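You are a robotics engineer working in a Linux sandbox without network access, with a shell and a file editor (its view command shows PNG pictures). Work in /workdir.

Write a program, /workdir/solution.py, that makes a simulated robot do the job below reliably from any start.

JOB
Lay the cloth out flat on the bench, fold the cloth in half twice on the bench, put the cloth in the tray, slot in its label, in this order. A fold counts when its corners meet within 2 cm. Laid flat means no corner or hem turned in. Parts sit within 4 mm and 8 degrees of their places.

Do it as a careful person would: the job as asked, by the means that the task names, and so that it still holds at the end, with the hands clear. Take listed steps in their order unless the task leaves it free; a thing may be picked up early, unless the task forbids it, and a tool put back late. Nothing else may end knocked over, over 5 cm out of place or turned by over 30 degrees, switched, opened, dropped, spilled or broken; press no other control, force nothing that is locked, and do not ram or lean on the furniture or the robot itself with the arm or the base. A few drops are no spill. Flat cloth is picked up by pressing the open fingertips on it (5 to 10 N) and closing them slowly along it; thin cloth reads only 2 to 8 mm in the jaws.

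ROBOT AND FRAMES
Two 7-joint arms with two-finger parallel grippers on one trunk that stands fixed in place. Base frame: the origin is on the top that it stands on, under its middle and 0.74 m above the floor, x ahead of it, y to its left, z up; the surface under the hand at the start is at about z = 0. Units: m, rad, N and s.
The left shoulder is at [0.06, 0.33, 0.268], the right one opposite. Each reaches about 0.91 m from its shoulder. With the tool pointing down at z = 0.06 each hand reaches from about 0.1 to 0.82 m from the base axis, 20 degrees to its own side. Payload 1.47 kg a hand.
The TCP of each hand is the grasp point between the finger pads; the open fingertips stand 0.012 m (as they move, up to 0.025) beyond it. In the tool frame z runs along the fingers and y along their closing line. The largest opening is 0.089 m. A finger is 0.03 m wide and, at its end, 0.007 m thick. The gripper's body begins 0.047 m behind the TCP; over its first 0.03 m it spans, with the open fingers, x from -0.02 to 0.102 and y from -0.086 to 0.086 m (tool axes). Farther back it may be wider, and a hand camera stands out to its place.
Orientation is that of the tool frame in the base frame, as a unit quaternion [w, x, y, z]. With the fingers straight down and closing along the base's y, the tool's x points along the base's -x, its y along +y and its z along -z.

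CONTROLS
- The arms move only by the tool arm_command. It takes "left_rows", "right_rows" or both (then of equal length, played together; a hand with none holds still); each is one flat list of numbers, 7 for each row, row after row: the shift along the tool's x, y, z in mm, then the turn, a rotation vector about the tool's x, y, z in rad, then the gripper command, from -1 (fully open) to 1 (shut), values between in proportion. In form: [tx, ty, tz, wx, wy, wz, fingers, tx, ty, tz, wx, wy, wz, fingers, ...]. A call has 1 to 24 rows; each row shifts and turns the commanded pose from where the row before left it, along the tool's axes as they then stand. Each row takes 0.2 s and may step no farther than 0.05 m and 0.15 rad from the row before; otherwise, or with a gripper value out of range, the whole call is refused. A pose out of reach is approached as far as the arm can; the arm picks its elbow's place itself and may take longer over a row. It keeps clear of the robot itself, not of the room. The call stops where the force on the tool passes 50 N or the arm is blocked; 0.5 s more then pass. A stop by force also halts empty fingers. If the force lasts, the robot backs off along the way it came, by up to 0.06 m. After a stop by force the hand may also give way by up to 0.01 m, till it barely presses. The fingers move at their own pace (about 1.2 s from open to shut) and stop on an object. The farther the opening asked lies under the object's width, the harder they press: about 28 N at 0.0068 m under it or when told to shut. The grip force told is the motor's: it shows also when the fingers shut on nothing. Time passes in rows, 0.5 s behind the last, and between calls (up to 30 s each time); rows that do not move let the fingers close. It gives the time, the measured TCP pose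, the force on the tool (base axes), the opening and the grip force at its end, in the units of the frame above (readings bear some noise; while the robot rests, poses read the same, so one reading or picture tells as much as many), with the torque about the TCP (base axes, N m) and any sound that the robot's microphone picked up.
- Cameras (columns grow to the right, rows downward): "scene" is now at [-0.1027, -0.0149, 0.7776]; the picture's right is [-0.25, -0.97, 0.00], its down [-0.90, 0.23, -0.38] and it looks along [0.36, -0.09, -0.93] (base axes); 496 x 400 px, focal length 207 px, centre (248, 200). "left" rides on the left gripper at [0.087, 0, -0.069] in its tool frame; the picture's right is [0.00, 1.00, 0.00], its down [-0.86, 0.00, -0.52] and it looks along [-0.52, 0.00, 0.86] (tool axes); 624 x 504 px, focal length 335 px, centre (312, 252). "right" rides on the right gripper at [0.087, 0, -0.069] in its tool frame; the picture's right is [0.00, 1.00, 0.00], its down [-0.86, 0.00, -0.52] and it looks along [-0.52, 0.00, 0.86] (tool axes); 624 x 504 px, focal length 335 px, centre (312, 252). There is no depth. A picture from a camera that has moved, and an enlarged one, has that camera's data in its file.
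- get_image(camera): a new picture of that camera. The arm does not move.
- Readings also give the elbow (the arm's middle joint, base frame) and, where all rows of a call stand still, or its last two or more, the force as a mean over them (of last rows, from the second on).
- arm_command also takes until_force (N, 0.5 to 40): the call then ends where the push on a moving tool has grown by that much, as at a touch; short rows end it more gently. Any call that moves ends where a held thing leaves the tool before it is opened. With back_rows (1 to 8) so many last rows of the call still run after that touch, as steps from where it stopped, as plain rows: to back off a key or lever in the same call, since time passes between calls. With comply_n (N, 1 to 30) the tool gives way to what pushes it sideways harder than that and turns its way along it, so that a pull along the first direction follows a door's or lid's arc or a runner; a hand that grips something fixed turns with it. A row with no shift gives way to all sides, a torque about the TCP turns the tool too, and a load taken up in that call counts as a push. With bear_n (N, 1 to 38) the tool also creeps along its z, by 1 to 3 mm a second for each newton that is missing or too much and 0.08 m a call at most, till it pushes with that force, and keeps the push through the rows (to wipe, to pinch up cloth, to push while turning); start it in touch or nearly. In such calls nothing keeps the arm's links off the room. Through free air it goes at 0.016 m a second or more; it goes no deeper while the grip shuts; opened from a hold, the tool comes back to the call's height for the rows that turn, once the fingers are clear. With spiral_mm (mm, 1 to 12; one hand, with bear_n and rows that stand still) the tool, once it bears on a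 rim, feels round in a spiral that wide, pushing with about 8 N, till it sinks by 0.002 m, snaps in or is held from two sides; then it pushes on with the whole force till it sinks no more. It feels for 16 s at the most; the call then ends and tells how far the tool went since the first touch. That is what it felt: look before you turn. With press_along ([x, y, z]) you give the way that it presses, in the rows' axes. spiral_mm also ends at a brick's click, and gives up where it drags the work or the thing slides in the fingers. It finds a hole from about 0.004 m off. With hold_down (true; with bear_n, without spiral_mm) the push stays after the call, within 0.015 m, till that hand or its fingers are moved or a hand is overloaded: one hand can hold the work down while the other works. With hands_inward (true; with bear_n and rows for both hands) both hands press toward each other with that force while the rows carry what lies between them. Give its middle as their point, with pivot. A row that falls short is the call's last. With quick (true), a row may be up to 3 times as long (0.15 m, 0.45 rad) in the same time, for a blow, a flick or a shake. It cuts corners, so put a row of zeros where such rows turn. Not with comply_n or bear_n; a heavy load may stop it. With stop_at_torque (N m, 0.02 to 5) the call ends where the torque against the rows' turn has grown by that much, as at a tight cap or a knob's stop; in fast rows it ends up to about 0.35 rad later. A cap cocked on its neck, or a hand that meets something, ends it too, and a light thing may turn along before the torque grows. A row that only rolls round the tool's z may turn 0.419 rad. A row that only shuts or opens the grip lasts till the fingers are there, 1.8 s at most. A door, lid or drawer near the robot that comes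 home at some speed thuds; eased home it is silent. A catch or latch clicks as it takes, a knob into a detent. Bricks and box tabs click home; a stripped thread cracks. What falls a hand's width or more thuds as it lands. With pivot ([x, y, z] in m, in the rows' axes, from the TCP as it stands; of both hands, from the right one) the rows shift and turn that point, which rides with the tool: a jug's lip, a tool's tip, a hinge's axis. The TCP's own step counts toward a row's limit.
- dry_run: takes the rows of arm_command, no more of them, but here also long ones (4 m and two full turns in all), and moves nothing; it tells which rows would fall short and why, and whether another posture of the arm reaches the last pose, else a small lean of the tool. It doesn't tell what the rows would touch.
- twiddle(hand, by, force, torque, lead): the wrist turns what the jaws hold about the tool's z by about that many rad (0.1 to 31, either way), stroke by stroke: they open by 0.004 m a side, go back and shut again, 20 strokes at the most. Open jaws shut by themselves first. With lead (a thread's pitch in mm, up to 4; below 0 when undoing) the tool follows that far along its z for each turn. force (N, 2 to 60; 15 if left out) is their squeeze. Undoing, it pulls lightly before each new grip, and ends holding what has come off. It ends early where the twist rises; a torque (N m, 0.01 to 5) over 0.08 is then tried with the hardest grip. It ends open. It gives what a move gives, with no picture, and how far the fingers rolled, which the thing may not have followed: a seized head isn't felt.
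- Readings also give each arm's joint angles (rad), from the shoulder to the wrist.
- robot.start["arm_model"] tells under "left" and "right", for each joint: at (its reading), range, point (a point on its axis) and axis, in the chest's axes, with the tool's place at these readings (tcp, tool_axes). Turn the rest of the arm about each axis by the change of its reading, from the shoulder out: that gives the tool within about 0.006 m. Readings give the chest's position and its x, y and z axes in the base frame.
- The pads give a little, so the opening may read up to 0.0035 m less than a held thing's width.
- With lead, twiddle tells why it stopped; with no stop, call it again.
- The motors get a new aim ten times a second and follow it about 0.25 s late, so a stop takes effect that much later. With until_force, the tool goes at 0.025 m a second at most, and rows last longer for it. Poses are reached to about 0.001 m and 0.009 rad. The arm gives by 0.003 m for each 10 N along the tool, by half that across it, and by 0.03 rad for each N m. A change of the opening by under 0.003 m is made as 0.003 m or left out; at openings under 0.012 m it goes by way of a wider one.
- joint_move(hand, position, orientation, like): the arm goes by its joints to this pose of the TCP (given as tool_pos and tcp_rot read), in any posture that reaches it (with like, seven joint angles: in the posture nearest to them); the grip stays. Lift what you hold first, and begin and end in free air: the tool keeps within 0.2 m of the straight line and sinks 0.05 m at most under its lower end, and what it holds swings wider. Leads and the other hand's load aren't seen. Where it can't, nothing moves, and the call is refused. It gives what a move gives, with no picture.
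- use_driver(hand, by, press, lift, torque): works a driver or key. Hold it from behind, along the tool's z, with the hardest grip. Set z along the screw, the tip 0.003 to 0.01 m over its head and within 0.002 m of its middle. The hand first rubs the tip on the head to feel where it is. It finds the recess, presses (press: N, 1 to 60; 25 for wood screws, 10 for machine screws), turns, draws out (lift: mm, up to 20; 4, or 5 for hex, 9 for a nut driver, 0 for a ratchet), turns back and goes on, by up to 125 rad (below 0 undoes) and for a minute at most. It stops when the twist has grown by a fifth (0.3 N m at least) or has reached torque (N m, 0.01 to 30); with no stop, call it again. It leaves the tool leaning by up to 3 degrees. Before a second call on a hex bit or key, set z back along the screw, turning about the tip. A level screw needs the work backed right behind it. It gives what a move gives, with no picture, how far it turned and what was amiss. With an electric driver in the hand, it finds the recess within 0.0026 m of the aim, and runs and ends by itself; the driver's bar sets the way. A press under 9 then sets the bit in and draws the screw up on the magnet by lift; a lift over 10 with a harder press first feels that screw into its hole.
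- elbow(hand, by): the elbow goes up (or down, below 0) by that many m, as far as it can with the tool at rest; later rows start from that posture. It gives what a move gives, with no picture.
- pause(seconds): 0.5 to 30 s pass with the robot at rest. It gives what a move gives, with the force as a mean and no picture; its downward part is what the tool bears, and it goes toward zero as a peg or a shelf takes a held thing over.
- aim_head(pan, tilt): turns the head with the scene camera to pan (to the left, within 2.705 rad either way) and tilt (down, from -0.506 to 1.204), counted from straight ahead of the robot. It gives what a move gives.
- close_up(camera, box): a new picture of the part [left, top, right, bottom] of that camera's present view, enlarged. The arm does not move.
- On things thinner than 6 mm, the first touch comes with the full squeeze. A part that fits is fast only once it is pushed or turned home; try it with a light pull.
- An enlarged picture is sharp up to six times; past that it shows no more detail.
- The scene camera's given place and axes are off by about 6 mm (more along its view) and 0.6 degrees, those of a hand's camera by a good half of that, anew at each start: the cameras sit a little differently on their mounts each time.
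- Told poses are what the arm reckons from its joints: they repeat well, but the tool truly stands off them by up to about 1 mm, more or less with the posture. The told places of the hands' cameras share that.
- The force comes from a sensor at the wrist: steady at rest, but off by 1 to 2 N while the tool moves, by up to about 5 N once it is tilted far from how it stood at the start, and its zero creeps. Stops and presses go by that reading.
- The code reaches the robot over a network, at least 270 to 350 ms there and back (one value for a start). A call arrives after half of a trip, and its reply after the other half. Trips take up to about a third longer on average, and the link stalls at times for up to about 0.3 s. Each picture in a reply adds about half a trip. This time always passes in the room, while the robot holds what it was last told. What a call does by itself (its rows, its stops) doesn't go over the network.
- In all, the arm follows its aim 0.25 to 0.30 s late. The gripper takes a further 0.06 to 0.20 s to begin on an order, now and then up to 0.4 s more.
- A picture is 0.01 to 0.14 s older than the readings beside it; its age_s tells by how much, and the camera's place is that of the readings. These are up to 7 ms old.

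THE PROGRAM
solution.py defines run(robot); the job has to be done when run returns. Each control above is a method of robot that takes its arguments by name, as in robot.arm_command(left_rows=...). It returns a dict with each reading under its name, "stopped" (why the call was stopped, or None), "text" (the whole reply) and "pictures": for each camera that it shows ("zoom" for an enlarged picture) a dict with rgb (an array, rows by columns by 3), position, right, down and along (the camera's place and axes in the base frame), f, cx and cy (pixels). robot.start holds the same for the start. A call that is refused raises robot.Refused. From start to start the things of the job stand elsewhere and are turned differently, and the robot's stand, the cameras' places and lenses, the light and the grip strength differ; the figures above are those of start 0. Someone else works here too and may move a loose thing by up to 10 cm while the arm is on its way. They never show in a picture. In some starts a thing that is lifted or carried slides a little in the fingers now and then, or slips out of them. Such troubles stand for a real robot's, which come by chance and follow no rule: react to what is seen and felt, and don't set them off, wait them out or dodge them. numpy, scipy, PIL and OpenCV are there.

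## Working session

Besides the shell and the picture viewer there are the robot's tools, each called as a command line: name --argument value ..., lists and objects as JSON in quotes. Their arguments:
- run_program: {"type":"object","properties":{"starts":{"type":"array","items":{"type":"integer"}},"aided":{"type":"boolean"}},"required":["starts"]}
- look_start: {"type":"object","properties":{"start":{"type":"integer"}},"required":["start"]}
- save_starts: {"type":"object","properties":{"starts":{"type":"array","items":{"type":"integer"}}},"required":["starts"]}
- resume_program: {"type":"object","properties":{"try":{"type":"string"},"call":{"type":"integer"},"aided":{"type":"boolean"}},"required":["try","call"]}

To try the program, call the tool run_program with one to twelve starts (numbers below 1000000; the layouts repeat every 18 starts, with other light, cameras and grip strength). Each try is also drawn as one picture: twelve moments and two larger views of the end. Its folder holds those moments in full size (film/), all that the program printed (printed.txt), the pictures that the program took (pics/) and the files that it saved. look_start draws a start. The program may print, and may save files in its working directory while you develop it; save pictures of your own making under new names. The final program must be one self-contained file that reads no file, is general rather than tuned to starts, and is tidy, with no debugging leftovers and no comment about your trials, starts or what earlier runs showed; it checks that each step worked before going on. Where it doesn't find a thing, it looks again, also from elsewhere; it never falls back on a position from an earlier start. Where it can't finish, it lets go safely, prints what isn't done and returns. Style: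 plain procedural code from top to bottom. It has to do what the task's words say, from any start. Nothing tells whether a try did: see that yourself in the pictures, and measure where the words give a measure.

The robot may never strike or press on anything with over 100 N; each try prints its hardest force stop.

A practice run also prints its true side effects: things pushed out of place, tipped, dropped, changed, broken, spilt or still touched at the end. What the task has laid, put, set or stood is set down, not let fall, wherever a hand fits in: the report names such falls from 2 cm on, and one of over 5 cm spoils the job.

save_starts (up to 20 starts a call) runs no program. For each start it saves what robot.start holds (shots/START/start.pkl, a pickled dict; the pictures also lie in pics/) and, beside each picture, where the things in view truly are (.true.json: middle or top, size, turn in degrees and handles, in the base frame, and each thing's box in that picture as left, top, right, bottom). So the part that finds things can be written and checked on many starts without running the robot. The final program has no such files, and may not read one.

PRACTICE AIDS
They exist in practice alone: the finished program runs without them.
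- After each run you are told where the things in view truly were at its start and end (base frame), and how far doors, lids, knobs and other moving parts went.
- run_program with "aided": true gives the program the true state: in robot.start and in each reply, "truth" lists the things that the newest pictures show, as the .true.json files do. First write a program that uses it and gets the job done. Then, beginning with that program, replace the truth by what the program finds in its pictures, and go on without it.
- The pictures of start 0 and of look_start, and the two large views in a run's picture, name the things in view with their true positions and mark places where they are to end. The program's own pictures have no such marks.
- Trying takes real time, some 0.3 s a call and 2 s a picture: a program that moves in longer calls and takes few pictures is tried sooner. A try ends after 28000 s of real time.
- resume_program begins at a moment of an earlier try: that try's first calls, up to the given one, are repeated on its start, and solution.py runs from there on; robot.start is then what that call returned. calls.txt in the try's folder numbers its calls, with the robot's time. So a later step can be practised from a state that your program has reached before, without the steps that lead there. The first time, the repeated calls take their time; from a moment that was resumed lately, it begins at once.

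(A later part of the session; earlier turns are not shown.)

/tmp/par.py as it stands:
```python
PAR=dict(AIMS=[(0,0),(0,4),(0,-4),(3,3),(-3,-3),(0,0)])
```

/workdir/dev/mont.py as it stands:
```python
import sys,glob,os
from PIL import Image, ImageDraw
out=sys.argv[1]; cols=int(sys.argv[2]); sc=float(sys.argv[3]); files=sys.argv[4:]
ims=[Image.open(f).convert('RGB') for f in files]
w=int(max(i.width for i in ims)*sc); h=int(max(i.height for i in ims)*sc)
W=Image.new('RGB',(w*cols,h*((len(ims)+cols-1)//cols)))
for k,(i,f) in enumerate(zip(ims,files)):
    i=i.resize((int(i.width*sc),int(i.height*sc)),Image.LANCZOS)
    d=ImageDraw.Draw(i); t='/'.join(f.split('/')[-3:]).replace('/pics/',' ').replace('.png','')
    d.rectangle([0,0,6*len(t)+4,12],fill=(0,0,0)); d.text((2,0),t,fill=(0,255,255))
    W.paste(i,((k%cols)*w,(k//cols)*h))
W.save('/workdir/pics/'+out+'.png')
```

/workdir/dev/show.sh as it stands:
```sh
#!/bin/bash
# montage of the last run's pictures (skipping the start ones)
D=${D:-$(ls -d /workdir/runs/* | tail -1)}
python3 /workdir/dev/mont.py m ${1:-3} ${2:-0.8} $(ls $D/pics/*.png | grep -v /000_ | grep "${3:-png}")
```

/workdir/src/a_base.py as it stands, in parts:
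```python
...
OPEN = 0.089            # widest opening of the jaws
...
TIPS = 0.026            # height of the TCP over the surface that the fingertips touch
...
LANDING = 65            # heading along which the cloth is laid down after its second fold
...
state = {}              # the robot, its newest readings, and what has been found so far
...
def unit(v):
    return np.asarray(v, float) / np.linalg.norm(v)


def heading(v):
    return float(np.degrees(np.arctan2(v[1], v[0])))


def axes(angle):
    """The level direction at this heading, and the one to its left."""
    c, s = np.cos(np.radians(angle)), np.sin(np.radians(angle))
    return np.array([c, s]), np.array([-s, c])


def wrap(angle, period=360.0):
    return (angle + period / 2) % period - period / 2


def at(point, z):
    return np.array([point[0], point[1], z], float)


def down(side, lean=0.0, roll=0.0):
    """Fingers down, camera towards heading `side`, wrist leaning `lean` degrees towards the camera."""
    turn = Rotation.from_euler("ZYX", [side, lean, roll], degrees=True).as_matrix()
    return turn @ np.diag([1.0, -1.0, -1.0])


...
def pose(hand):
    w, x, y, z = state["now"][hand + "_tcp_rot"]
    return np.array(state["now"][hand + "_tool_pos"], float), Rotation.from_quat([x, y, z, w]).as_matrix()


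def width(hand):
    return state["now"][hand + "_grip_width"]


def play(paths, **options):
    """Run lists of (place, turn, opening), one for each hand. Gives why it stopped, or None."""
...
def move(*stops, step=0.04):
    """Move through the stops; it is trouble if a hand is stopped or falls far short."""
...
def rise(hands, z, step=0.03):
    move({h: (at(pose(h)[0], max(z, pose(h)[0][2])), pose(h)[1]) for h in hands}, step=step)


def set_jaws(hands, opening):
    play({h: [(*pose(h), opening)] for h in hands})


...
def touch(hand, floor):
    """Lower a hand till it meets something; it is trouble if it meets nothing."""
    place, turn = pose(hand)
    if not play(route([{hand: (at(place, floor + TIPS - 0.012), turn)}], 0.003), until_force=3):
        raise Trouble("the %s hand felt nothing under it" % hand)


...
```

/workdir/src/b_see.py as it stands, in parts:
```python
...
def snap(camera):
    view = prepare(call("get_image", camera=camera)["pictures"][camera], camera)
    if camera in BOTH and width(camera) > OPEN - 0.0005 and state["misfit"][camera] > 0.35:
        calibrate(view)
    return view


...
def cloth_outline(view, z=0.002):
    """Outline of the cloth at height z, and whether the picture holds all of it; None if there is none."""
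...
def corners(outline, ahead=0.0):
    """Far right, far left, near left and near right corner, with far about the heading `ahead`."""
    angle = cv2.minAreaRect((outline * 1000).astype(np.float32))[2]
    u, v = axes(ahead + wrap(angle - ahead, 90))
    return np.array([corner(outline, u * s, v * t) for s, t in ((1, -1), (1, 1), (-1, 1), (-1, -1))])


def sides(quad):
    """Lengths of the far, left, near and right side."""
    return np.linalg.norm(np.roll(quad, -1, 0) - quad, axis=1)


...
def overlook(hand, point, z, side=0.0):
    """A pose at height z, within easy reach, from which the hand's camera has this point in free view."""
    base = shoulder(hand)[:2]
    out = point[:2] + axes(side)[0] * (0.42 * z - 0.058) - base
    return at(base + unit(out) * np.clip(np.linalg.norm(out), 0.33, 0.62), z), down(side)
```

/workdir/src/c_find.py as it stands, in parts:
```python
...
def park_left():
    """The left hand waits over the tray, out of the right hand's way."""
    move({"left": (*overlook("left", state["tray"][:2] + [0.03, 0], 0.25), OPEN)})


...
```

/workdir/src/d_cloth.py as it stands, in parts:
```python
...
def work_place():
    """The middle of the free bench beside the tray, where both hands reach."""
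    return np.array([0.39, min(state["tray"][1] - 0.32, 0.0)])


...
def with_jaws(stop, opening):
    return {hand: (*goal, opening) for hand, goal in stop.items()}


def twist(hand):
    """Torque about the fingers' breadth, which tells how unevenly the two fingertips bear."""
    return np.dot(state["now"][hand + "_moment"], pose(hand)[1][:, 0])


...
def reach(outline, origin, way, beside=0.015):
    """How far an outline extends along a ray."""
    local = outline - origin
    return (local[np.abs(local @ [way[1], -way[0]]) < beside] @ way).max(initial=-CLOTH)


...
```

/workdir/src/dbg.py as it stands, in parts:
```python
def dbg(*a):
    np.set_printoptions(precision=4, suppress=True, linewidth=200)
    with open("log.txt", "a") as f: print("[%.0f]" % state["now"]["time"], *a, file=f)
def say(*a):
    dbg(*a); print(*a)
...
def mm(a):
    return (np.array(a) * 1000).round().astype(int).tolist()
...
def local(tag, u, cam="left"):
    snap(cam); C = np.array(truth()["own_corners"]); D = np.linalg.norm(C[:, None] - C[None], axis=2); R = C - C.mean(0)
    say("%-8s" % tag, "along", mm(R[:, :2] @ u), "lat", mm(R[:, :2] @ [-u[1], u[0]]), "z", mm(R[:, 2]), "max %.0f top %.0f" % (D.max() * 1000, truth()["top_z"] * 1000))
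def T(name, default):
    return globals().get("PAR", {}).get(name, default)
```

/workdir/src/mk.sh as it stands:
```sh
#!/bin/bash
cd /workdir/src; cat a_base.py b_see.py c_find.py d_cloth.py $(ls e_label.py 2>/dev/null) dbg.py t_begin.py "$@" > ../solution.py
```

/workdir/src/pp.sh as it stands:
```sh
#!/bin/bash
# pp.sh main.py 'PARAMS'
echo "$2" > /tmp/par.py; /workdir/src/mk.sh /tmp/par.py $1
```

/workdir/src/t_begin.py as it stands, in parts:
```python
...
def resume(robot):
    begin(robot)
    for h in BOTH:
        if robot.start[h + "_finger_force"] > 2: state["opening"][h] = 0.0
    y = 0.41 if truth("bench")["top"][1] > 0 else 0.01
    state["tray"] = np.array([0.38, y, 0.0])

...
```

```bash
cd /workdir; cat > src/t_c.py <<'E'

def run(robot):
    resume(robot)
    W0, F, D, IN, LEAN = T("W0", 0.04), T("F", 10), T("D", 0.065), T("IN", 0.024), T("LEAN", 0)
    outline = cloth_outline(snap("right"), 0.006)[0]
    move({"right": overlook("right", work_place() - [0.0, 0.22], 0.28)})
    quad = corners(outline, LANDING); ahead = heading(quad[1] - quad[2]); u, v = axes(ahead)
    move({"left": (at(quad[2] + D * u - 0.03 * v, 0.15), down(ahead - 90), OPEN)})
    outline = cloth_outline(snap("left"), 0.006)[0]
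    quad = corners(outline, LANDING); ahead = heading(quad[1] - quad[2]); u, v = axes(ahead)
    local("packet", u); dbg(mm(sides(quad)), "%.0f" % ahead)
    origin = quad[2] + D * u - 0.05 * v
    spot = origin + (reach(outline, origin, v) - IN) * v
    move({"left": (at(spot, 0.07), down(ahead - 90), W0)}, {"left": (at(spot, 0.045), down(ahead - 90))}, step=0.02)
    touch("left", 0.0)
    play({"left": [(*pose("left"), W0)] * 3}, bear_n=F)
    play({"left": [(*pose("left"), w) for w in list(np.linspace(W0, 0.012, 4)) + [0.0] * 3]}, bear_n=F)
    local("pinch %d" % mm(width("left")), u)
    tray, facing = state["tray"][:2], 90 + wrap(state["tray"][2], 90); a, b = axes(facing)
    goal = tray + (0.074 - IN) * a + (0.074 - D) * b
    Z = T("Z", 0.095)
    move({"left": (at(spot, 0.06), down(ahead - 90))}, {"left": (at(goal - 0.21 * a, Z), down(facing - 180, -LEAN))}, step=0.012)
    local("lifted", -b)
    move({"left": (at(goal - 0.06 * a, Z), down(facing - 180, -LEAN))}, {"left": (at(goal, 0.05), down(facing - 180))}, step=0.012)
    local("in %d" % mm(width("left")), -b)
    play({"left": [(*pose("left"), w) for w in (0, 0, 0, 0, 0)]}, bear_n=T("FO", 5))
    play({"left": [(*pose("left"), w) for w in np.linspace(0, W0 + 0.004, 6)]}, bear_n=T("FO", 5))
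    rise(["left"], 0.12, 0.012)
    park_left()
    local("end", -b)
E
src/pp.sh t_c.py 'PAR=dict()'
```

```text
(no output)
```

resume_program --try "115_start41" --call 67 --aided true

```text
start 41: the program ran to its end; ended at 191 s after 19 calls; force stops 0; side effects: none; picture: runs/116_start41/film.png
truly, at the start (base frame, m): cloth middle [0.219, -0.745, 0.006], its own corners [[0.356, -0.848, 0.003], [0.357, -0.639, 0.005], [0.068, -0.665, 0.001], [0.081, -0.803, 0.001]], 60% lying open; bench top [0.225, -0.22, 0.0], turned 90.0 degrees; tray top [0.38, 0.01, 0.014], turned 90.0 degrees; label card middle [0.55, -0.03, 0.035], turned 90.0 degrees; tray middle [0.38, 0.01, 0.037], turned 90.0 degrees; fabric project board middle [0.42, 0.01, 0.012], turned 90.0 degrees
truly, at the end (base frame, m): cloth middle [0.352, -0.007, 0.025], its own corners [[0.254, -0.08, 0.051], [0.306, 0.079, 0.015], [0.355, 0.042, 0.015], [0.35, 0.035, 0.015]], 24% lying open; bench top [0.225, -0.22, 0.0], turned 90.0 degrees; tray top [0.38, 0.01, 0.014], turned 90.0 degrees; label card middle [0.55, -0.03, 0.035], turned 90.0 degrees; tray middle [0.38, 0.01, 0.037], turned 90.0 degrees; fabric project board middle [0.42, 0.01, 0.012], turned 90.0 degrees
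packet   along [0, 4, -3, -1] lat [3, -2, 4, -5] z [-1, 2, 1, -1] max 10 top 22
pinch 5  along [-3, 13, -5, -5] lat [1, -1, 5, -4] z [-2, 4, 0, -2] max 20 top 25
lifted   along [-63, 21, 18, 23] lat [-94, 24, 39, 31] z [-10, 14, -2, -3] max 156 top 78
in 4     along [-74, 1, 40, 34] lat [-99, 62, 22, 16] z [25, -8, -9, -8] max 181 top 52
end      along [-62, -10, 39, 34] lat [-99, 60, 23, 16] z [27, -9, -9, -9] max 171 top 52
```

```bash
cd /workdir; dev/show.sh 4 0.55
```

```text
(no output)
```

View /workdir/pics/m.png

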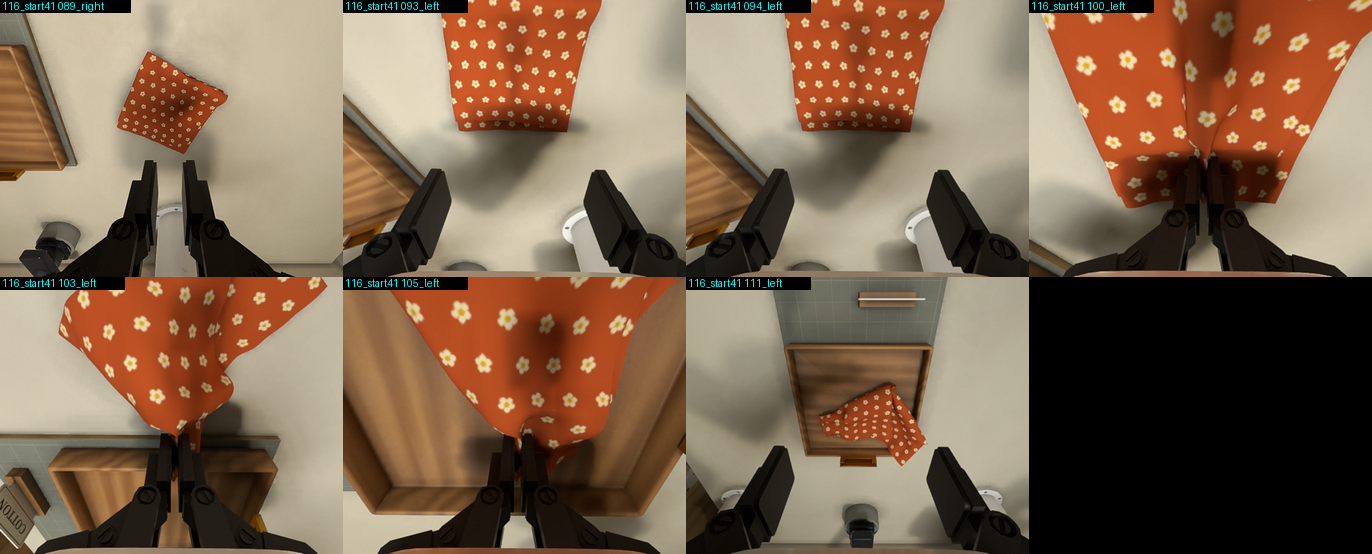

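```bash
cd /workdir; cat > src/t_c.py <<'E'

def run(robot):
    resume(robot)
    W0, F, DEPTH, tilt, SIDEWAYS = T("W0", 0.04), T("F", 12), T("DEPTH", 0.028), T("T0", 6), T("SV", 0.0)
    def trailing(point, z, way, tilt):
        return {"left": (at(point, z), down(way - 90, 0, -tilt))}
    def fold_of(outline):
        quad = corners(outline, LANDING)
        ahead = heading(quad[1] - quad[0]) - 90
        u, v = axes(ahead)
        origin = (quad[0] + quad[1]) / 2 - 0.05 * u + SIDEWAYS * v
        return origin + (reach(outline, origin, u) + W0 / 2 - DEPTH + TIPS * np.sin(np.radians(tilt))) * u, ahead, u
    spot, ahead, u = fold_of(cloth_outline(snap("right"), 0.006)[0])
    move({"right": overlook("right", work_place() - [0.0, 0.22], 0.28)})
    move(with_jaws(trailing(spot - 0.04 * u, 0.15, ahead, 0), OPEN))
    spot, ahead, u = fold_of(cloth_outline(snap("left"), 0.006)[0])
    local("packet", u)
    move(with_jaws(trailing(spot, 0.07, ahead, tilt), W0), trailing(spot, 0.05, ahead, tilt), step=0.02)
    free = twist("left")
    touch("left", 0.0)
    un = []
    for k in range(T("TRIES", 4)):
        play({"left": [(pose("left")[0], down(ahead - 90, 0, -tilt), W0)] * 3}, bear_n=F)
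        un.append(round((twist("left") - free) / (F * (W0 + 0.007) / 2), 2))
        if abs(un[-1] - 0.3) < 0.35 or k == T("TRIES", 4) - 1: break
        tilt -= 1.2 * np.sign(un[-1] - 0.3)
    here, turn = pose("left")
    play({"left": [(here - at(u, 0) * (W0 - max(w, 0.008)) / 2, turn, w) for w in list(np.linspace(W0, 0.012, 5)) + [0, 0, 0]]}, bear_n=F)
    say("uneven", un, "tilt %.1f" % tilt)
    local("scoop %d" % mm(width("left")), u)
    tray, facing = state["tray"][:2], 90 + wrap(state["tray"][2], 90)
    u, v = axes(facing); tray = tray + SIDEWAYS * v
    T1, T2, Z = T("T1", 6), T("T2", 6), T("Z", 0.085)
    move(trailing(spot, 0.05, ahead, tilt), trailing(tray - 0.15 * u, Z, facing, T1), step=0.012)
    local("lifted", u)
    move(trailing(tray - 0.05 * u, Z, facing, T1), trailing(tray, Z - 0.01, facing, T1), step=0.012)
    local("rim", u)
    move(trailing(tray + (0.074 - DEPTH + 0.008) * u, 0.05, facing, T2), step=0.012)
    local("in %d" % mm(width("left")), u)
    set_jaws(["left"], T("WO", 0.026))
    rise(["left"], 0.12, 0.012)
    park_left()
    local("end", u)
E
src/pp.sh t_c.py 'PAR=dict()'
```

```text
(no output)
```

resume_program --try "115_start41" --call 67 --aided true

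```text
start 41: the program ran to its end; ended at 189 s after 23 calls; force stops 0; side effects: none; picture: runs/117_start41/film.png
truly, at the start (base frame, m): cloth middle [0.219, -0.745, 0.006], its own corners [[0.356, -0.848, 0.003], [0.357, -0.639, 0.005], [0.068, -0.665, 0.001], [0.081, -0.803, 0.001]], 60% lying open; bench top [0.225, -0.22, 0.0], turned 90.0 degrees; tray top [0.38, 0.01, 0.014], turned 90.0 degrees; label card middle [0.55, -0.03, 0.035], turned 90.0 degrees; tray middle [0.38, 0.01, 0.037], turned 90.0 degrees; fabric project board middle [0.42, 0.01, 0.012], turned 90.0 degrees
truly, at the end (base frame, m): cloth middle [0.383, 0.01, 0.018], its own corners [[0.314, -0.072, 0.015], [0.314, -0.048, 0.018], [0.313, -0.064, 0.018], [0.322, -0.067, 0.016]], 26% lying open; bench top [0.225, -0.22, 0.0], turned 90.0 degrees; tray top [0.38, 0.01, 0.014], turned 90.0 degrees; label card middle [0.55, -0.03, 0.035], turned 90.0 degrees; tray middle [0.38, 0.01, 0.037], turned 90.0 degrees; fabric project board middle [0.42, 0.01, 0.012], turned 90.0 degrees
packet   along [0, 4, -3, -1] lat [3, -2, 4, -5] z [-1, 2, 1, -1] max 10 top 22
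uneven [np.float64(1.44), np.float64(1.4), np.float64(1.43), np.float64(1.07)] tilt 2.4
scoop 4  along [0, 4, -2, -1] lat [2, -2, 5, -5] z [-1, 2, 1, -1] max 10 top 23
lifted   along [-1, 8, -4, -2] lat [3, -2, 4, -4] z [-2, 1, 1, -2] max 13 top 72
rim      along [-4, 8, -2, -2] lat [2, 0, 3, -5] z [5, -9, 2, 3] max 19 top 72
in 4     along [-9, 15, -1, -4] lat [2, 2, 3, -6] z [-2, 1, 1, -1] max 24 top 46
end      along [-9, 15, -1, -4] lat [2, 2, 3, -6] z [-2, 1, 1, -1] max 24 top 35
```

```bash
cd /workdir; dev/show.sh 4 0.55; src/pp.sh t_c.py 'PAR=dict(T1=-12,T2=-5)'
```

```text
(no output)
```

resume_program --try "115_start41" --call 67 --aided true

```text
start 41: the program ran to its end; ended at 189 s after 23 calls; force stops 0; side effects: none; picture: runs/118_start41/film.png
truly, at the start (base frame, m): cloth middle [0.219, -0.745, 0.006], its own corners [[0.356, -0.848, 0.003], [0.357, -0.639, 0.005], [0.068, -0.665, 0.001], [0.081, -0.803, 0.001]], 60% lying open; bench top [0.225, -0.22, 0.0], turned 90.0 degrees; tray top [0.38, 0.01, 0.014], turned 90.0 degrees; label card middle [0.55, -0.03, 0.035], turned 90.0 degrees; tray middle [0.38, 0.01, 0.037], turned 90.0 degrees; fabric project board middle [0.42, 0.01, 0.012], turned 90.0 degrees
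truly, at the end (base frame, m): cloth middle [0.381, 0.017, 0.018], its own corners [[0.313, -0.062, 0.015], [0.312, -0.045, 0.018], [0.311, -0.059, 0.018], [0.319, -0.057, 0.016]], 25% lying open; bench top [0.225, -0.22, 0.0], turned 90.0 degrees; tray top [0.38, 0.01, 0.014], turned 90.0 degrees; label card middle [0.55, -0.03, 0.035], turned 90.0 degrees; tray middle [0.38, 0.01, 0.037], turned 90.0 degrees; fabric project board middle [0.42, 0.01, 0.012], turned 90.0 degrees
packet   along [0, 4, -3, -1] lat [3, -2, 4, -5] z [-1, 2, 1, -1] max 10 top 22
uneven [np.float64(1.21), np.float64(1.27), np.float64(1.09), np.float64(0.61)] tilt 2.4
scoop 5  along [0, 3, -3, 0] lat [3, -3, 4, -4] z [-1, 2, 1, -1] max 9 top 27
lifted   along [-2, 9, -5, -2] lat [2, 1, 4, -6] z [-2, 1, 1, -2] max 14 top 78
rim      along [-5, 10, -3, -1] lat [1, 1, 2, -5] z [1, -3, 2, -1] max 16 top 79
in 3     along [-7, 11, -4, -2] lat [1, 2, 3, -5] z [-2, 1, 1, -1] max 18 top 52
end      along [-6, 11, -3, -1] lat [1, 2, 3, -5] z [-2, 1, 1, -1] max 17 top 37
```

View /workdir/pics/m.png

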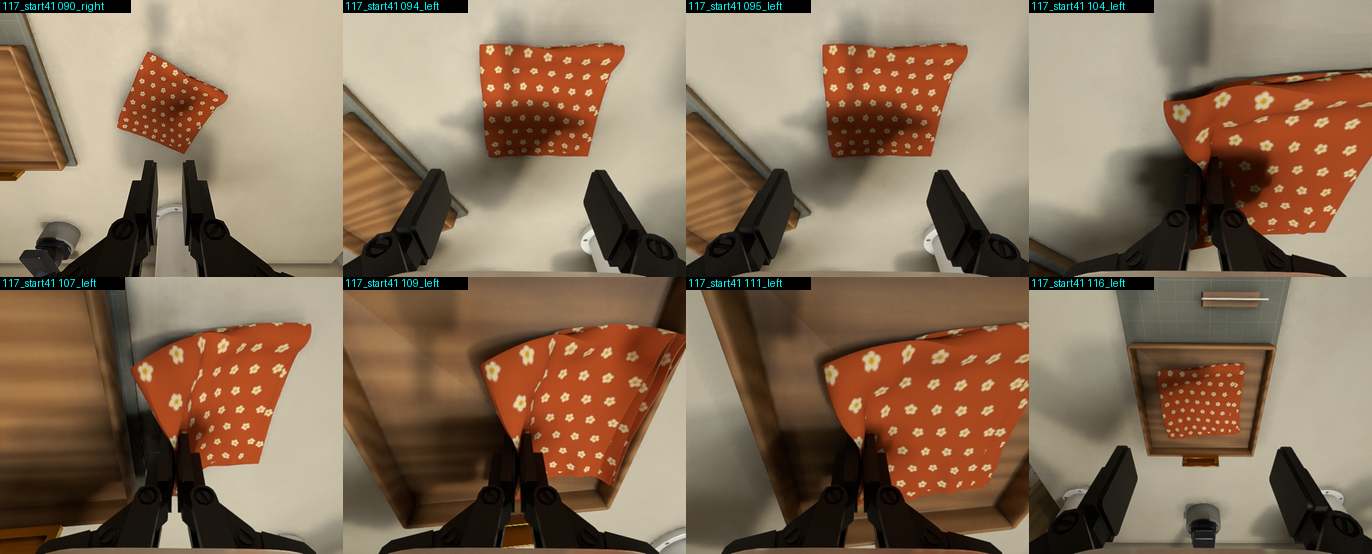

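```bash
cd /workdir; for n in 085 086 087 088 089 090; do echo "== $n $(grep -m1 '^PAR' runs/${n}_start22/solution.py)"; cat runs/${n}_start22/printed.txt | cut -c1-130 | head -9; done; cat src/t_l.py | tail -22
```

```text
== 085 PAR=dict(S=0.0)
S 0 tcp [2, 4] bot -4 moved [-26, 27, 24, -22] w [3, 4] | lat [-1, -1, 7, -5] z [2, 3, -6, 2]
== 086 PAR=dict()
hang     along [3, -3, -3, 3] lat [-1, -1, 7, -5] z [1, 2, -5, 1] max 15 top 168
rolled   along [3, -3, -4, 4] lat [-1, 1, 8, -7] z [-2, 5, -3, -2] max 16 top 189
laid     along [7, -1, -8, 1] lat [-1, 2, 7, -9] z [0, 2, 0, 0] max 19 top 41
Traceback (most recent call last):
  File "solution.py", line 659, in run
== 087 PAR=dict()
rolled   along [1, -1, -1, 1] lat [-1, 1, 6, -5] z [0, 4, -5, 1] max 13 top 189
laid     along [9, -2, -8, 1] lat [-5, 5, 10, -10] z [0, 1, 0, 0] max 22 top 34
fold 2   along [9, -3, -8, 1] lat [-4, 5, 10, -10] z [0, 1, 0, 0] max 22 top 27
above    along [9, -3, -8, 1] lat [-4, 5, 10, -10] z [0, 1, 0, 0] max 22 top 25
pressed  along [9, -3, -8, 1] lat [-4, 5, 10, -10] z [0, 1, 0, 0] max 22 top 17
dragged  along [9, -3, -7, 1] lat [-4, 5, 9, -10] z [0, 1, 0, 0] max 21 top 17
free     along [9, -3, -8, 1] lat [-4, 5, 10, -10] z [0, 1, 0, 0] max 22 top 19
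== 088 PAR=dict()
Traceback (most recent call last):
  File "solution.py", line 653, in run
    move(pair(middle, 0.19, ahead, half, 90, L), pair([0.44, -0.28], 0.19, -45, half, 90, L, T / 4), pair([0.46, -0.33], 0.18, H, 
    ~~~~^^^^^^^^^^^^^^^^^^^^^^^^^^^^^^^^^^^^^^^^^^^^^^^^^^^^^^^^^^^^^^^^^^^^^^^^^^^^^^^^^^^^^^^^^^^^^^^^^^^^^^^^^^^^^^^^^^^^^^^^^^
  File "solution.py", line 122, in move
== 089 
-85 (0.46, -0.43) -70 (4, 11) right hand would fall short: row 3, 4, 5, 6, 7 (row 3: the arm would meet the robot's body; short by
-85 (0.46, -0.43) -70 (12, 20) right hand would fall short: row 3, 4, 5, 6, 7 (row 3: joint 4, 7 at its end (1 is at the shoulder)
-60 (0.5, -0.4) -70 (8, 14) right hand would fall short: row 4, 5, 6, 7 (row 4: the arm would meet the robot's body; short by 0.01
60 (0.33, -0.42) 70 (8, 14) every row is in reach
80 (0.4, -0.42) 70 (8, 14) every row is in reach
-20 (0.57, -0.3) -60 (8, 14) every row is in reach
== 090 PAR=dict()
rolled   along [4, -4, -4, 4] lat [5, -3, 1, -3] z [-2, 9, -5, -2] max 15 top 164
landed   along [2, 1, -4, 0] lat [3, -2, 3, -4] z [-1, 2, 0, 0] max 8 top 88
laid     along [4, 1, -5, 0] lat [3, -1, 3, -5] z [-2, 2, 0, 0] max 10 top 40
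fold 2   along [3, 1, -4, 0] lat [3, -1, 4, -6] z [-2, 2, 0, 0] max 10 top 24

def local(tag, u):
    snap("left"); C = np.array(truth()["own_corners"]); D = np.linalg.norm(C[:, None] - C[None], axis=2); R = C - C.mean(0)
    say("%-8s" % tag, "along", mm(R[:, :2] @ u), "lat", mm(R[:, :2] @ [-u[1], u[0]]), "z", mm(R[:, 2]), "max %.0f top %.0f" % (D.max() * 1000, truth()["top_z"] * 1000))

def run(robot):
    resume(robot)
    P = dict(TOP=(0.39, -0.44), H=80, TILT=70, LEANS=(8, 14), Z=0.04, LAST=35); P.update(PAR)
    L, H, T = P["LEANS"], P["H"], P["TILT"]; top = np.array(P["TOP"]); u, v = axes(H)
    half = np.linalg.norm((pose("left")[0] - pose("right")[0])[:2]) / 2
    middle = (pose("left")[0] + pose("right")[0])[:2] / 2; ahead = heading(pose("left")[0] - pose("right")[0]) - 90
    move(*[pair(middle + (top - middle) * s * s, 0.19 - 0.03 * s, ahead + (H - ahead) * s, half, 90, L, T * s) for s in (0.1, 0.4, 0.7, 1)], step=0.015)
    local("rolled", u); dpull("rolled"); dhand("rolled")
    move(*[pair(top + forth * u, z, H, half, 90, L, tilt) for forth, z, tilt in ((0.02, 0.13, T), (0.07, 0.105, T), (0.11, 0.085, T))], step=0.012)
    local("landed", u); dpull("landed")
    move(*[pair(top + forth * u, z, H, half, 90, L, tilt) for forth, z, tilt in ((0.15, 0.06, 50), (0.18, P["Z"], P["LAST"]))], step=0.012)
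    local("laid", u); dpull("laid")
    play({h: [(*pose(h), 0.016)] * 3 for h in BOTH})
    move({h: (pose(h)[0] + at(u * 0.025, 0.02), pose(h)[1]) for h in BOTH}, {h: (pose(h)[0] + at(u * 0.025, 0.06), pose(h)[1]) for h in BOTH}, step=0.012)
    local("fold 2", u); snap("right")
```

```bash
cd /workdir; python3 - <<'E'
s=open('src/t_c.py').read()
a=s.index('    T1, T2, Z =')
b=s.index('    local("in %d"')
s=s[:a]+'''    T1, T2, Z = T("T1", 6), T("T2", 6), T("Z", 0.19)
    move(trailing(spot, 0.05, ahead, tilt), trailing(spot - 0.05 * axes(ahead)[0], 0.13, ahead, tilt), trailing(spot - 0.06 * axes(ahead)[0], Z, ahead, T1), step=0.015)
    local("hang", u)
    move(trailing(tray - 0.085 * u, Z, facing, T1), step=0.02)
    local("over", u)
    end = 0.074 - DEPTH + 0.015
    move(trailing(tray - 0.085 * u, 0.16, facing, T1), trailing(tray - 0.06 * u, 0.135, facing, T1), trailing(tray + 0.0 * u, 0.095, facing, T1), step=0.012)
    local("half", u)
    move(trailing(tray + end * u, 0.05, facing, T2), step=0.012)
'''+s[b:]
s=s.replace('un.append(round(','un.append(round(float').replace('(twist("left") - free) / (F * (W0 + 0.007) / 2), 2))','((twist("left") - free) / (F * (W0 + 0.007) / 2)), 2))')
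s=s.replace('T("T0", 6)','T("T0", 3)')
open('src/t_c2.py','w').write(s)
E
src/pp.sh t_c2.py 'PAR=dict()'
```

```text
(no output)
```

resume_program --try "115_start41" --call 67 --aided true

```text
start 41: the program ran to its end; ended at 190 s after 23 calls; force stops 0; side effects: none; picture: runs/119_start41/film.png
truly, at the start (base frame, m): cloth middle [0.219, -0.745, 0.006], its own corners [[0.356, -0.848, 0.003], [0.357, -0.639, 0.005], [0.068, -0.665, 0.001], [0.081, -0.803, 0.001]], 60% lying open; bench top [0.225, -0.22, 0.0], turned 90.0 degrees; tray top [0.38, 0.01, 0.014], turned 90.0 degrees; label card middle [0.55, -0.03, 0.035], turned 90.0 degrees; tray middle [0.38, 0.01, 0.037], turned 90.0 degrees; fabric project board middle [0.42, 0.01, 0.012], turned 90.0 degrees
truly, at the end (base frame, m): cloth middle [0.388, 0.01, 0.018], its own corners [[0.308, -0.064, 0.015], [0.329, -0.057, 0.018], [0.327, -0.072, 0.018], [0.327, -0.067, 0.015]], 27% lying open; bench top [0.225, -0.22, 0.0], turned 90.0 degrees; tray top [0.38, 0.01, 0.014], turned 90.0 degrees; label card middle [0.55, -0.03, 0.035], turned 90.0 degrees; tray middle [0.38, 0.01, 0.037], turned 90.0 degrees; fabric project board middle [0.42, 0.01, 0.012], turned 90.0 degrees
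packet   along [0, 4, -3, -1] lat [3, -2, 4, -5] z [-1, 2, 1, -1] max 10 top 22
uneven [0.71, 0.07] tilt 1.8
scoop 8  along [0, 4, -3, -1] lat [2, -2, 5, -5] z [-1, 2, 1, -1] max 10 top 29
hang     along [14, -11, -3, -1] lat [4, 1, -1, -5] z [-3, 14, -7, -3] max 31 top 173
over     along [0, 5, -5, -1] lat [13, -7, -4, -3] z [-2, 10, -7, -3] max 23 top 183
half     along [-2, 5, -2, -2] lat [16, -7, -5, -5] z [-7, -2, 8, 2] max 26 top 91
in 2     along [1, 8, -7, -2] lat [15, -6, -4, -4] z [-2, 1, 1, -2] max 22 top 45
end      along [1, 8, -7, -2] lat [15, -6, -4, -4] z [-2, 1, 1, -2] max 22 top 35
```

```bash
cd /workdir; python3 dev/mont.py m 3 0.65 $(ls $(ls -d runs/* | tail -1)/pics/*.png | tail -6)
```

```text
(no output)
```

View /workdir/pics/m.png

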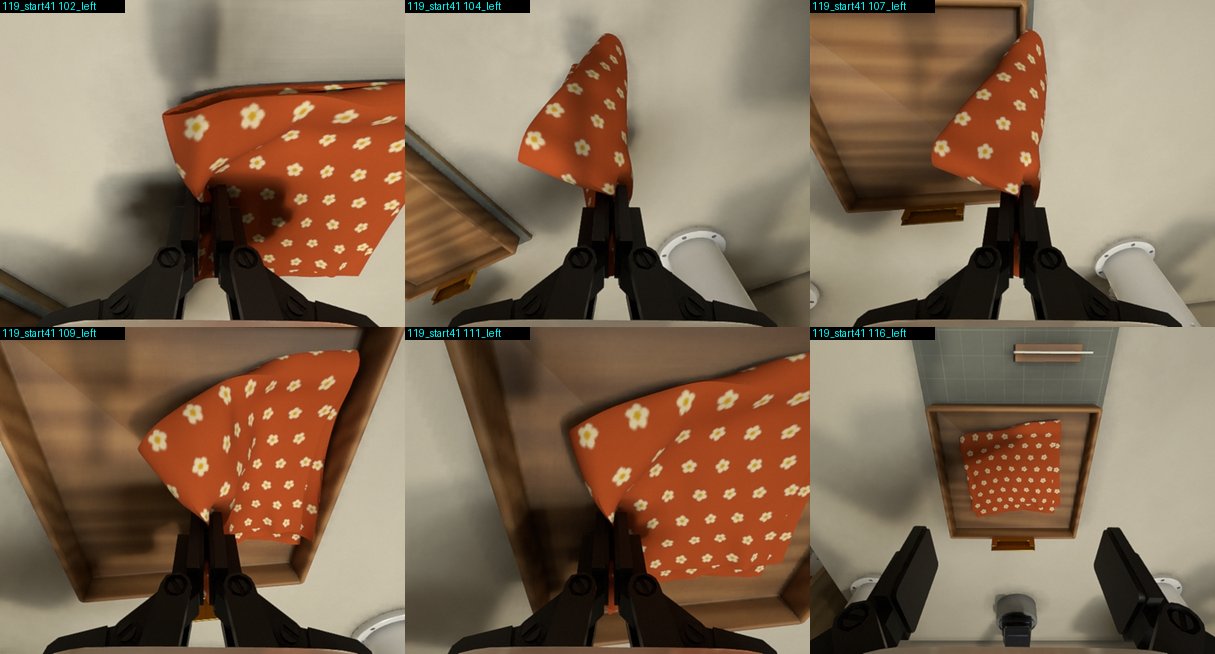

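```bash
cd /workdir; cat > src/t_c3.py <<'E'

def run(robot):
    resume(robot)
    H = "right"
    W0, F, DEPTH, tilt = T("W0", 0.045), T("F", 10), T("DEPTH", 0.036), T("T0", 4)
    def trailing(point, z, way, tilt):
        return {H: (at(point, z), down(way - 90, 0, -tilt))}
    outline = cloth_outline(snap("right"), 0.008)[0]
    quad = corners(outline, LANDING); u = unit(quad[1] - quad[2])
    ahead = heading(quad[0] - quad[2]); d = axes(ahead)[0]
    origin = quad.mean(0)
    spot = origin + (reach(outline, origin, d) + W0 / 2 - DEPTH + TIPS * np.sin(np.radians(tilt))) * d
    local("packet", u, H)
    move(with_jaws(trailing(spot, 0.08, ahead, tilt), W0), trailing(spot, 0.055, ahead, tilt), step=0.03)
    free = twist(H)
    touch(H, 0.0)
    un = []
    for k in range(T("TRIES", 3)):
        play({H: [(pose(H)[0], down(ahead - 90, 0, -tilt), W0)] * 3}, bear_n=F)
        un.append(round(float((twist(H) - free) / (F * (W0 + 0.007) / 2)), 2))
        if abs(un[-1] - 0.3) < 0.45 or k == T("TRIES", 3) - 1: break
        tilt -= 1.2 * np.sign(un[-1] - 0.3)
    here, turn = pose(H)
    play({H: [(here - at(d, 0) * (W0 - max(w, 0.008)) / 2, turn, w) for w in list(np.linspace(W0, 0.012, 5)) + [0, 0, 0]]}, bear_n=F)
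    say("uneven", un, "tilt %.1f" % tilt)
    local("scoop %d" % mm(width(H)), u, H)
    tray = state["tray"][:2]
    T1, T2, Z = T("T1", 10), T("T2", 5), T("Z", 0.08)
    move(trailing(spot, 0.05, ahead, tilt), trailing(tray + [0.03, -0.21], 0.06, 75, T1), trailing(tray + [-0.02, -0.15], Z, 90, T1), step=0.012)
    local("lifted", axes(135)[0], H)
    move(trailing(tray + [-0.03, -0.05], Z, 80, T1), trailing(tray + [0.0, 0.02], Z - 0.01, 60, T1), step=0.012)
    local("rim", axes(110)[0], H)
    move(trailing(tray + [0.055, 0.065], 0.05, 45, T2), step=0.012)
    local("in %d" % mm(width(H)), axes(100)[0], H)
    set_jaws([H], T("WO", 0.026))
    rise([H], 0.2, 0.012)
    local("end", axes(100)[0], H)
E
src/pp.sh t_c3.py 'PAR=dict()'
```

```text
(no output)
```

resume_program --try "115_start41" --call 67 --aided true

```text
start 41: the program crashed; ended at 171 s after 10 calls; force stops 0; side effects: cover cotton is still touched; picture: runs/120_start41/film.png
truly, at the start (base frame, m): cloth middle [0.219, -0.745, 0.006], its own corners [[0.356, -0.848, 0.003], [0.357, -0.639, 0.005], [0.068, -0.665, 0.001], [0.081, -0.803, 0.001]], 60% lying open; bench top [0.225, -0.22, 0.0], turned 90.0 degrees; tray top [0.38, 0.01, 0.014], turned 90.0 degrees; label card middle [0.55, -0.03, 0.035], turned 90.0 degrees; tray middle [0.38, 0.01, 0.037], turned 90.0 degrees; fabric project board middle [0.42, 0.01, 0.012], turned 90.0 degrees
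truly, at the end (base frame, m): cloth middle [0.345, -0.107, 0.03], its own corners [[0.333, -0.198, 0.001], [0.335, -0.19, 0.004], [0.334, -0.199, 0.003], [0.339, -0.193, 0.002]], 23% lying open; bench top [0.225, -0.22, 0.0], turned 90.0 degrees; tray top [0.38, 0.01, 0.014], turned 90.0 degrees; label card middle [0.55, -0.03, 0.035], turned 90.0 degrees; tray middle [0.38, 0.01, 0.037], turned 90.0 degrees; fabric project board middle [0.42, 0.01, 0.012], turned 90.0 degrees
packet   along [0, 4, -3, -1] lat [3, -2, 4, -5] z [-1, 2, 1, -1] max 10 top 22
uneven [0.16] tilt 4.0
scoop 3  along [0, 3, -2, -1] lat [2, -3, 5, -5] z [-2, 2, 0, 0] max 10 top 20
lifted   along [-1, 4, -3, 0] lat [4, -3, 3, -4] z [-2, 2, 0, 0] max 9 top 64
Traceback (most recent call last):
  File "solution.py", line 817, in run
    move(trailing(tray + [-0.03, -0.05], Z, 80, T1), trailing(tray + [0.0, 0.02], Z - 0.01, 60, T1), step=0.012)
    ~~~~^^^^^^^^^^^^^^^^^^^^^^^^^^^^^^^^^^^^^^^^^^^^^^^^^^^^^^^^^^^^^^^^^^^^^^^^^^^^^^^^^^^^^^^^^^^^^^^^^^^^^^^^
  File "solution.py", line 126, in move
    raise Trouble("the %s hand did not get there (%s)" % (hand, stopped or "out of reach"))
<run_path>.Trouble: the right hand did not get there (out of reach)
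```

```bash
cd /workdir; python3 dev/mont.py m 3 0.65 $(ls $(ls -d runs/* | tail -1)/pics/*.png | tail -6)
```

```text
(no output)
```

View /workdir/pics/m.png

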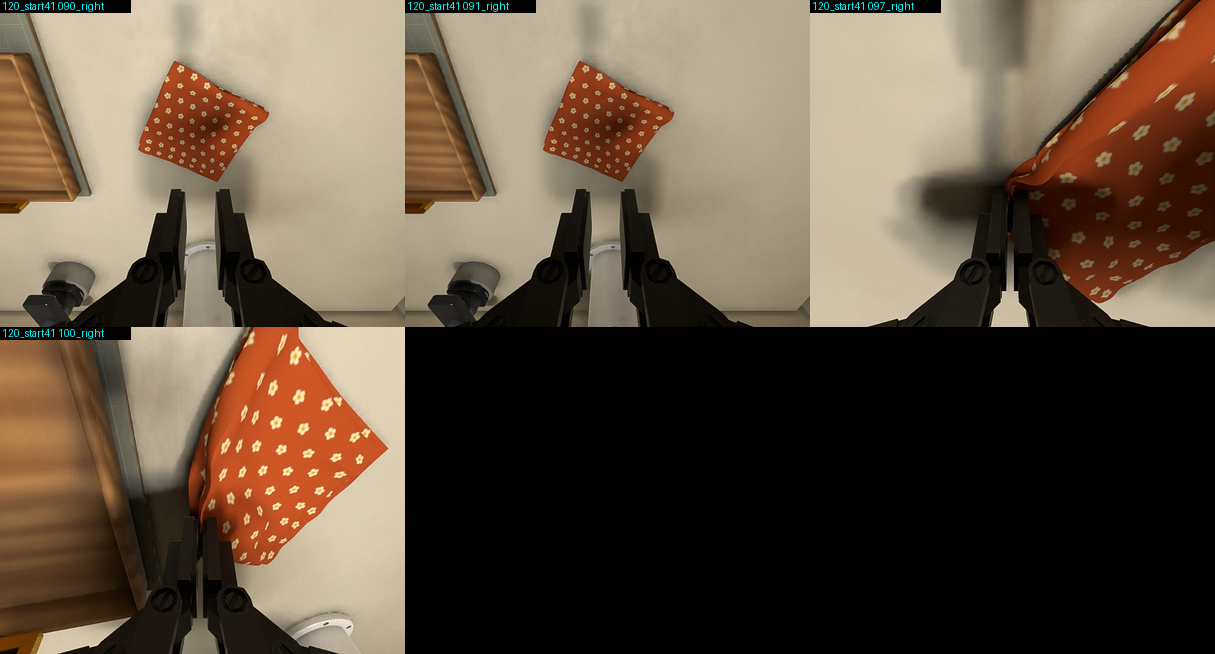

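```bash
cd /workdir; sed -i 's|^    H = "right"|    H = "right"; move({"left": (np.array([0.45, 0.12, 0.5]), pose("left")[1])})|' src/t_c3.py; src/pp.sh t_c3.py 'PAR=dict()'
```

```text
(no output)
```

resume_program --try "115_start41" --call 67 --aided true

```text
start 41: the program ran to its end; ended at 183 s after 17 calls; force stops 0; side effects: none; picture: runs/121_start41/film.png
truly, at the start (base frame, m): cloth middle [0.219, -0.745, 0.006], its own corners [[0.356, -0.848, 0.003], [0.357, -0.639, 0.005], [0.068, -0.665, 0.001], [0.081, -0.803, 0.001]], 60% lying open; bench top [0.225, -0.22, 0.0], turned 90.0 degrees; tray top [0.38, 0.01, 0.014], turned 90.0 degrees; label card middle [0.55, -0.03, 0.035], turned 90.0 degrees; tray middle [0.38, 0.01, 0.037], turned 90.0 degrees; fabric project board middle [0.42, 0.01, 0.012], turned 90.0 degrees
truly, at the end (base frame, m): cloth middle [0.386, 0.015, 0.018], its own corners [[0.316, -0.063, 0.015], [0.326, -0.057, 0.018], [0.322, -0.066, 0.018], [0.327, -0.063, 0.016]], 26% lying open; bench top [0.225, -0.22, 0.0], turned 90.0 degrees; tray top [0.38, 0.01, 0.014], turned 90.0 degrees; label card middle [0.55, -0.03, 0.035], turned 90.0 degrees; tray middle [0.38, 0.01, 0.037], turned 90.0 degrees; fabric project board middle [0.42, 0.01, 0.012], turned 90.0 degrees
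packet   along [0, 4, -3, -1] lat [3, -2, 4, -5] z [-1, 2, 1, -1] max 10 top 22
uneven [-0.0] tilt 4.0
scoop 2  along [0, 3, -2, -1] lat [3, -2, 5, -5] z [-1, 2, 1, -1] max 11 top 23
lifted   along [0, 4, -2, -1] lat [3, -2, 4, -5] z [-2, 2, 0, 0] max 9 top 67
rim      along [0, 2, 0, -2] lat [6, -1, -1, -4] z [0, -1, 4, -3] max 10 top 69
in 2     along [0, 4, -3, -1] lat [7, -4, 2, -5] z [-2, 1, 1, -1] max 12 top 40
end      along [0, 5, -4, -1] lat [7, -4, 1, -4] z [-2, 1, 1, -1] max 12 top 39
```

```bash
cd /workdir; python3 dev/mont.py m 3 0.65 $(ls $(ls -d runs/* | tail -1)/pics/*.png | tail -6)
```

```text
(no output)
```

View /workdir/pics/m.png

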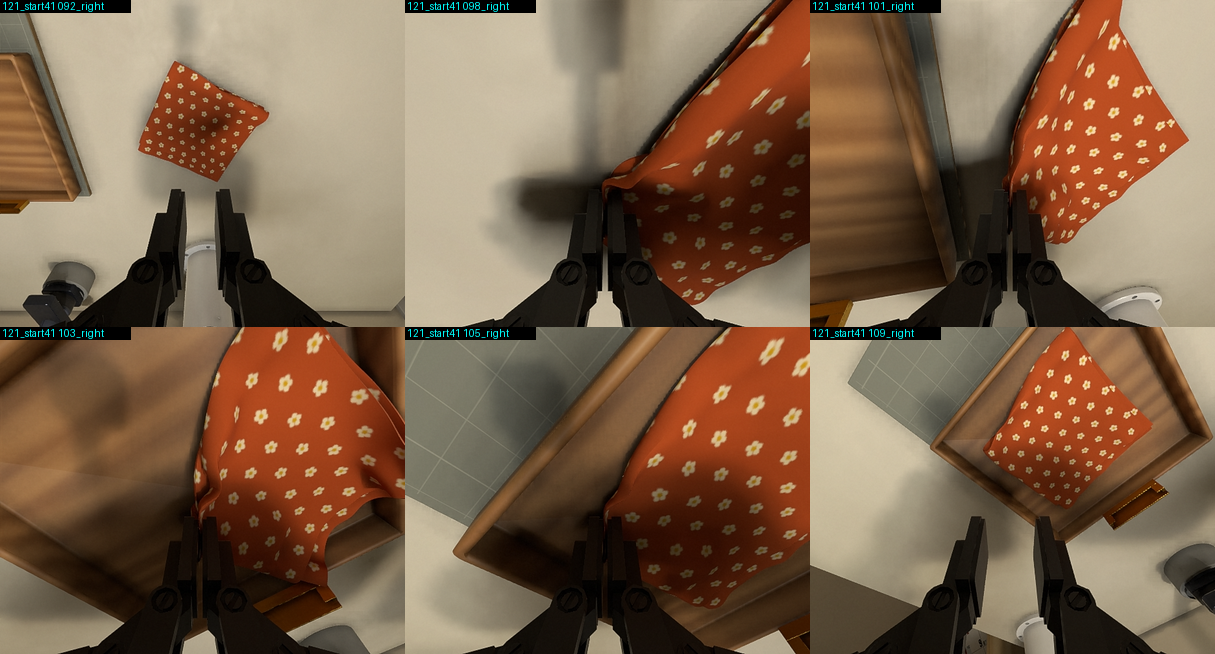

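```bash
cd /workdir; src/pp.sh t_c3.py 'PAR=dict(W0=0.056,DEPTH=0.047,T0=3)'
```

```text
(no output)
```

resume_program --try "115_start41" --call 67 --aided true

```text
start 41: the program ran to its end; ended at 185 s after 18 calls; force stops 0; side effects: none; picture: runs/122_start41/film.png
truly, at the start (base frame, m): cloth middle [0.219, -0.745, 0.006], its own corners [[0.356, -0.848, 0.003], [0.357, -0.639, 0.005], [0.068, -0.665, 0.001], [0.081, -0.803, 0.001]], 60% lying open; bench top [0.225, -0.22, 0.0], turned 90.0 degrees; tray top [0.38, 0.01, 0.014], turned 90.0 degrees; label card middle [0.55, -0.03, 0.035], turned 90.0 degrees; tray middle [0.38, 0.01, 0.037], turned 90.0 degrees; fabric project board middle [0.42, 0.01, 0.012], turned 90.0 degrees
truly, at the end (base frame, m): cloth middle [0.4, 0.02, 0.018], its own corners [[0.338, -0.065, 0.015], [0.351, -0.059, 0.018], [0.346, -0.068, 0.017], [0.35, -0.063, 0.016]], 26% lying open; bench top [0.225, -0.22, 0.0], turned 90.0 degrees; tray top [0.38, 0.01, 0.014], turned 90.0 degrees; label card middle [0.55, -0.03, 0.035], turned 90.0 degrees; tray middle [0.38, 0.01, 0.037], turned 90.0 degrees; fabric project board middle [0.42, 0.01, 0.012], turned 90.0 degrees
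packet   along [0, 4, -3, -1] lat [3, -2, 4, -5] z [-1, 2, 1, -1] max 10 top 22
uneven [-0.46, 0.4] tilt 4.2
scoop 3  along [0, 4, -3, -1] lat [3, -2, 4, -5] z [-1, 2, 1, -1] max 10 top 24
lifted   along [-1, 4, -4, 1] lat [3, -2, 3, -4] z [-1, 2, 1, -1] max 9 top 73
rim      along [1, 1, 0, -2] lat [7, -3, -1, -3] z [2, -2, 5, -3] max 11 top 67
in 3     along [0, 5, -4, 0] lat [8, -6, 1, -4] z [-2, 1, 1, -1] max 15 top 47
end      along [0, 4, -4, 0] lat [8, -6, 1, -4] z [-2, 1, 1, -1] max 15 top 46
```

resume_program --try "115_start45" --call 66 --aided true

```text
start 45: the program ran to its end; ended at 190 s after 17 calls; force stops 0; side effects: none; picture: runs/123_start45/film.png
truly, at the start (base frame, m): cloth middle [0.208, -0.737, 0.006], its own corners [[0.337, -0.85, 0.003], [0.354, -0.642, 0.005], [0.063, -0.646, 0.001], [0.066, -0.785, 0.001]], 60% lying open; bench top [0.225, -0.22, 0.0], turned 90.0 degrees; tray top [0.38, 0.01, 0.014], turned 90.0 degrees; label card middle [0.55, -0.03, 0.035], turned 90.0 degrees; tray middle [0.38, 0.01, 0.037], turned 90.0 degrees; fabric project board middle [0.42, 0.01, 0.012], turned 90.0 degrees
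truly, at the end (base frame, m): cloth middle [0.401, 0.037, 0.019], its own corners [[0.316, -0.035, 0.015], [0.341, -0.023, 0.018], [0.335, -0.033, 0.018], [0.328, -0.031, 0.016]], 26% lying open; bench top [0.225, -0.22, 0.0], turned 90.0 degrees; tray top [0.38, 0.01, 0.014], turned 90.0 degrees; label card middle [0.55, -0.03, 0.035], turned 90.0 degrees; tray middle [0.38, 0.01, 0.037], turned 90.0 degrees; fabric project board middle [0.42, 0.01, 0.012], turned 90.0 degrees
packet   along [-2, 4, -3, 0] lat [5, -6, 1, 0] z [-2, 2, 0, 0] max 13 top 28
uneven [0.14] tilt 3.0
scoop 4  along [-2, 4, -2, 0] lat [5, -7, 1, 0] z [-2, 1, 1, -1] max 14 top 36
lifted   along [-3, 7, -2, -1] lat [7, -8, -1, 2] z [-2, 1, 1, -1] max 18 top 85
rim      along [0, 4, -3, -1] lat [11, -8, -5, 2] z [8, -7, -1, 0] max 25 top 81
in 4     along [-3, 7, -3, -1] lat [15, -12, -5, 2] z [-2, 1, 2, -1] max 29 top 61
end      along [-2, 5, -3, 0] lat [15, -12, -4, 2] z [-2, 1, 1, -1] max 28 top 55
```

```bash
cd /workdir; src/pp.sh t_c3.py 'PAR=dict()'
```

```text
(no output)
```

resume_program --try "115_start45" --call 66 --aided true

```text
start 45: the program ran to its end; ended at 190 s after 17 calls; force stops 0; side effects: none; picture: runs/124_start45/film.png
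truly, at the start (base frame, m): cloth middle [0.208, -0.737, 0.006], its own corners [[0.337, -0.85, 0.003], [0.354, -0.642, 0.005], [0.063, -0.646, 0.001], [0.066, -0.785, 0.001]], 60% lying open; bench top [0.225, -0.22, 0.0], turned 90.0 degrees; tray top [0.38, 0.01, 0.014], turned 90.0 degrees; label card middle [0.55, -0.03, 0.035], turned 90.0 degrees; tray middle [0.38, 0.01, 0.037], turned 90.0 degrees; fabric project board middle [0.42, 0.01, 0.012], turned 90.0 degrees
truly, at the end (base frame, m): cloth middle [0.397, 0.021, 0.019], its own corners [[0.319, -0.062, 0.015], [0.354, -0.053, 0.018], [0.347, -0.061, 0.018], [0.331, -0.059, 0.017]], 27% lying open; bench top [0.225, -0.22, 0.0], turned 90.0 degrees; tray top [0.38, 0.01, 0.014], turned 90.0 degrees; label card middle [0.55, -0.03, 0.035], turned 90.0 degrees; tray middle [0.38, 0.01, 0.037], turned 90.0 degrees; fabric project board middle [0.42, 0.01, 0.012], turned 90.0 degrees
packet   along [-2, 4, -3, 0] lat [5, -6, 1, 0] z [-2, 2, 0, 0] max 13 top 28
uneven [0.04] tilt 4.0
scoop 8  along [-2, 4, -3, 0] lat [5, -6, 1, 0] z [-2, 2, 0, 0] max 13 top 28
lifted   along [-3, 6, -3, 0] lat [7, -8, -2, 3] z [-2, 1, 1, -1] max 18 top 74
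rim      along [3, -2, -2, 1] lat [15, -13, -8, 6] z [6, -7, -1, 1] max 31 top 70
in 8     along [0, 4, -4, 1] lat [19, -17, -9, 7] z [-2, 1, 2, 0] max 37 top 51
end      along [0, 3, -4, 1] lat [19, -17, -9, 7] z [-2, 1, 1, 0] max 36 top 47
```

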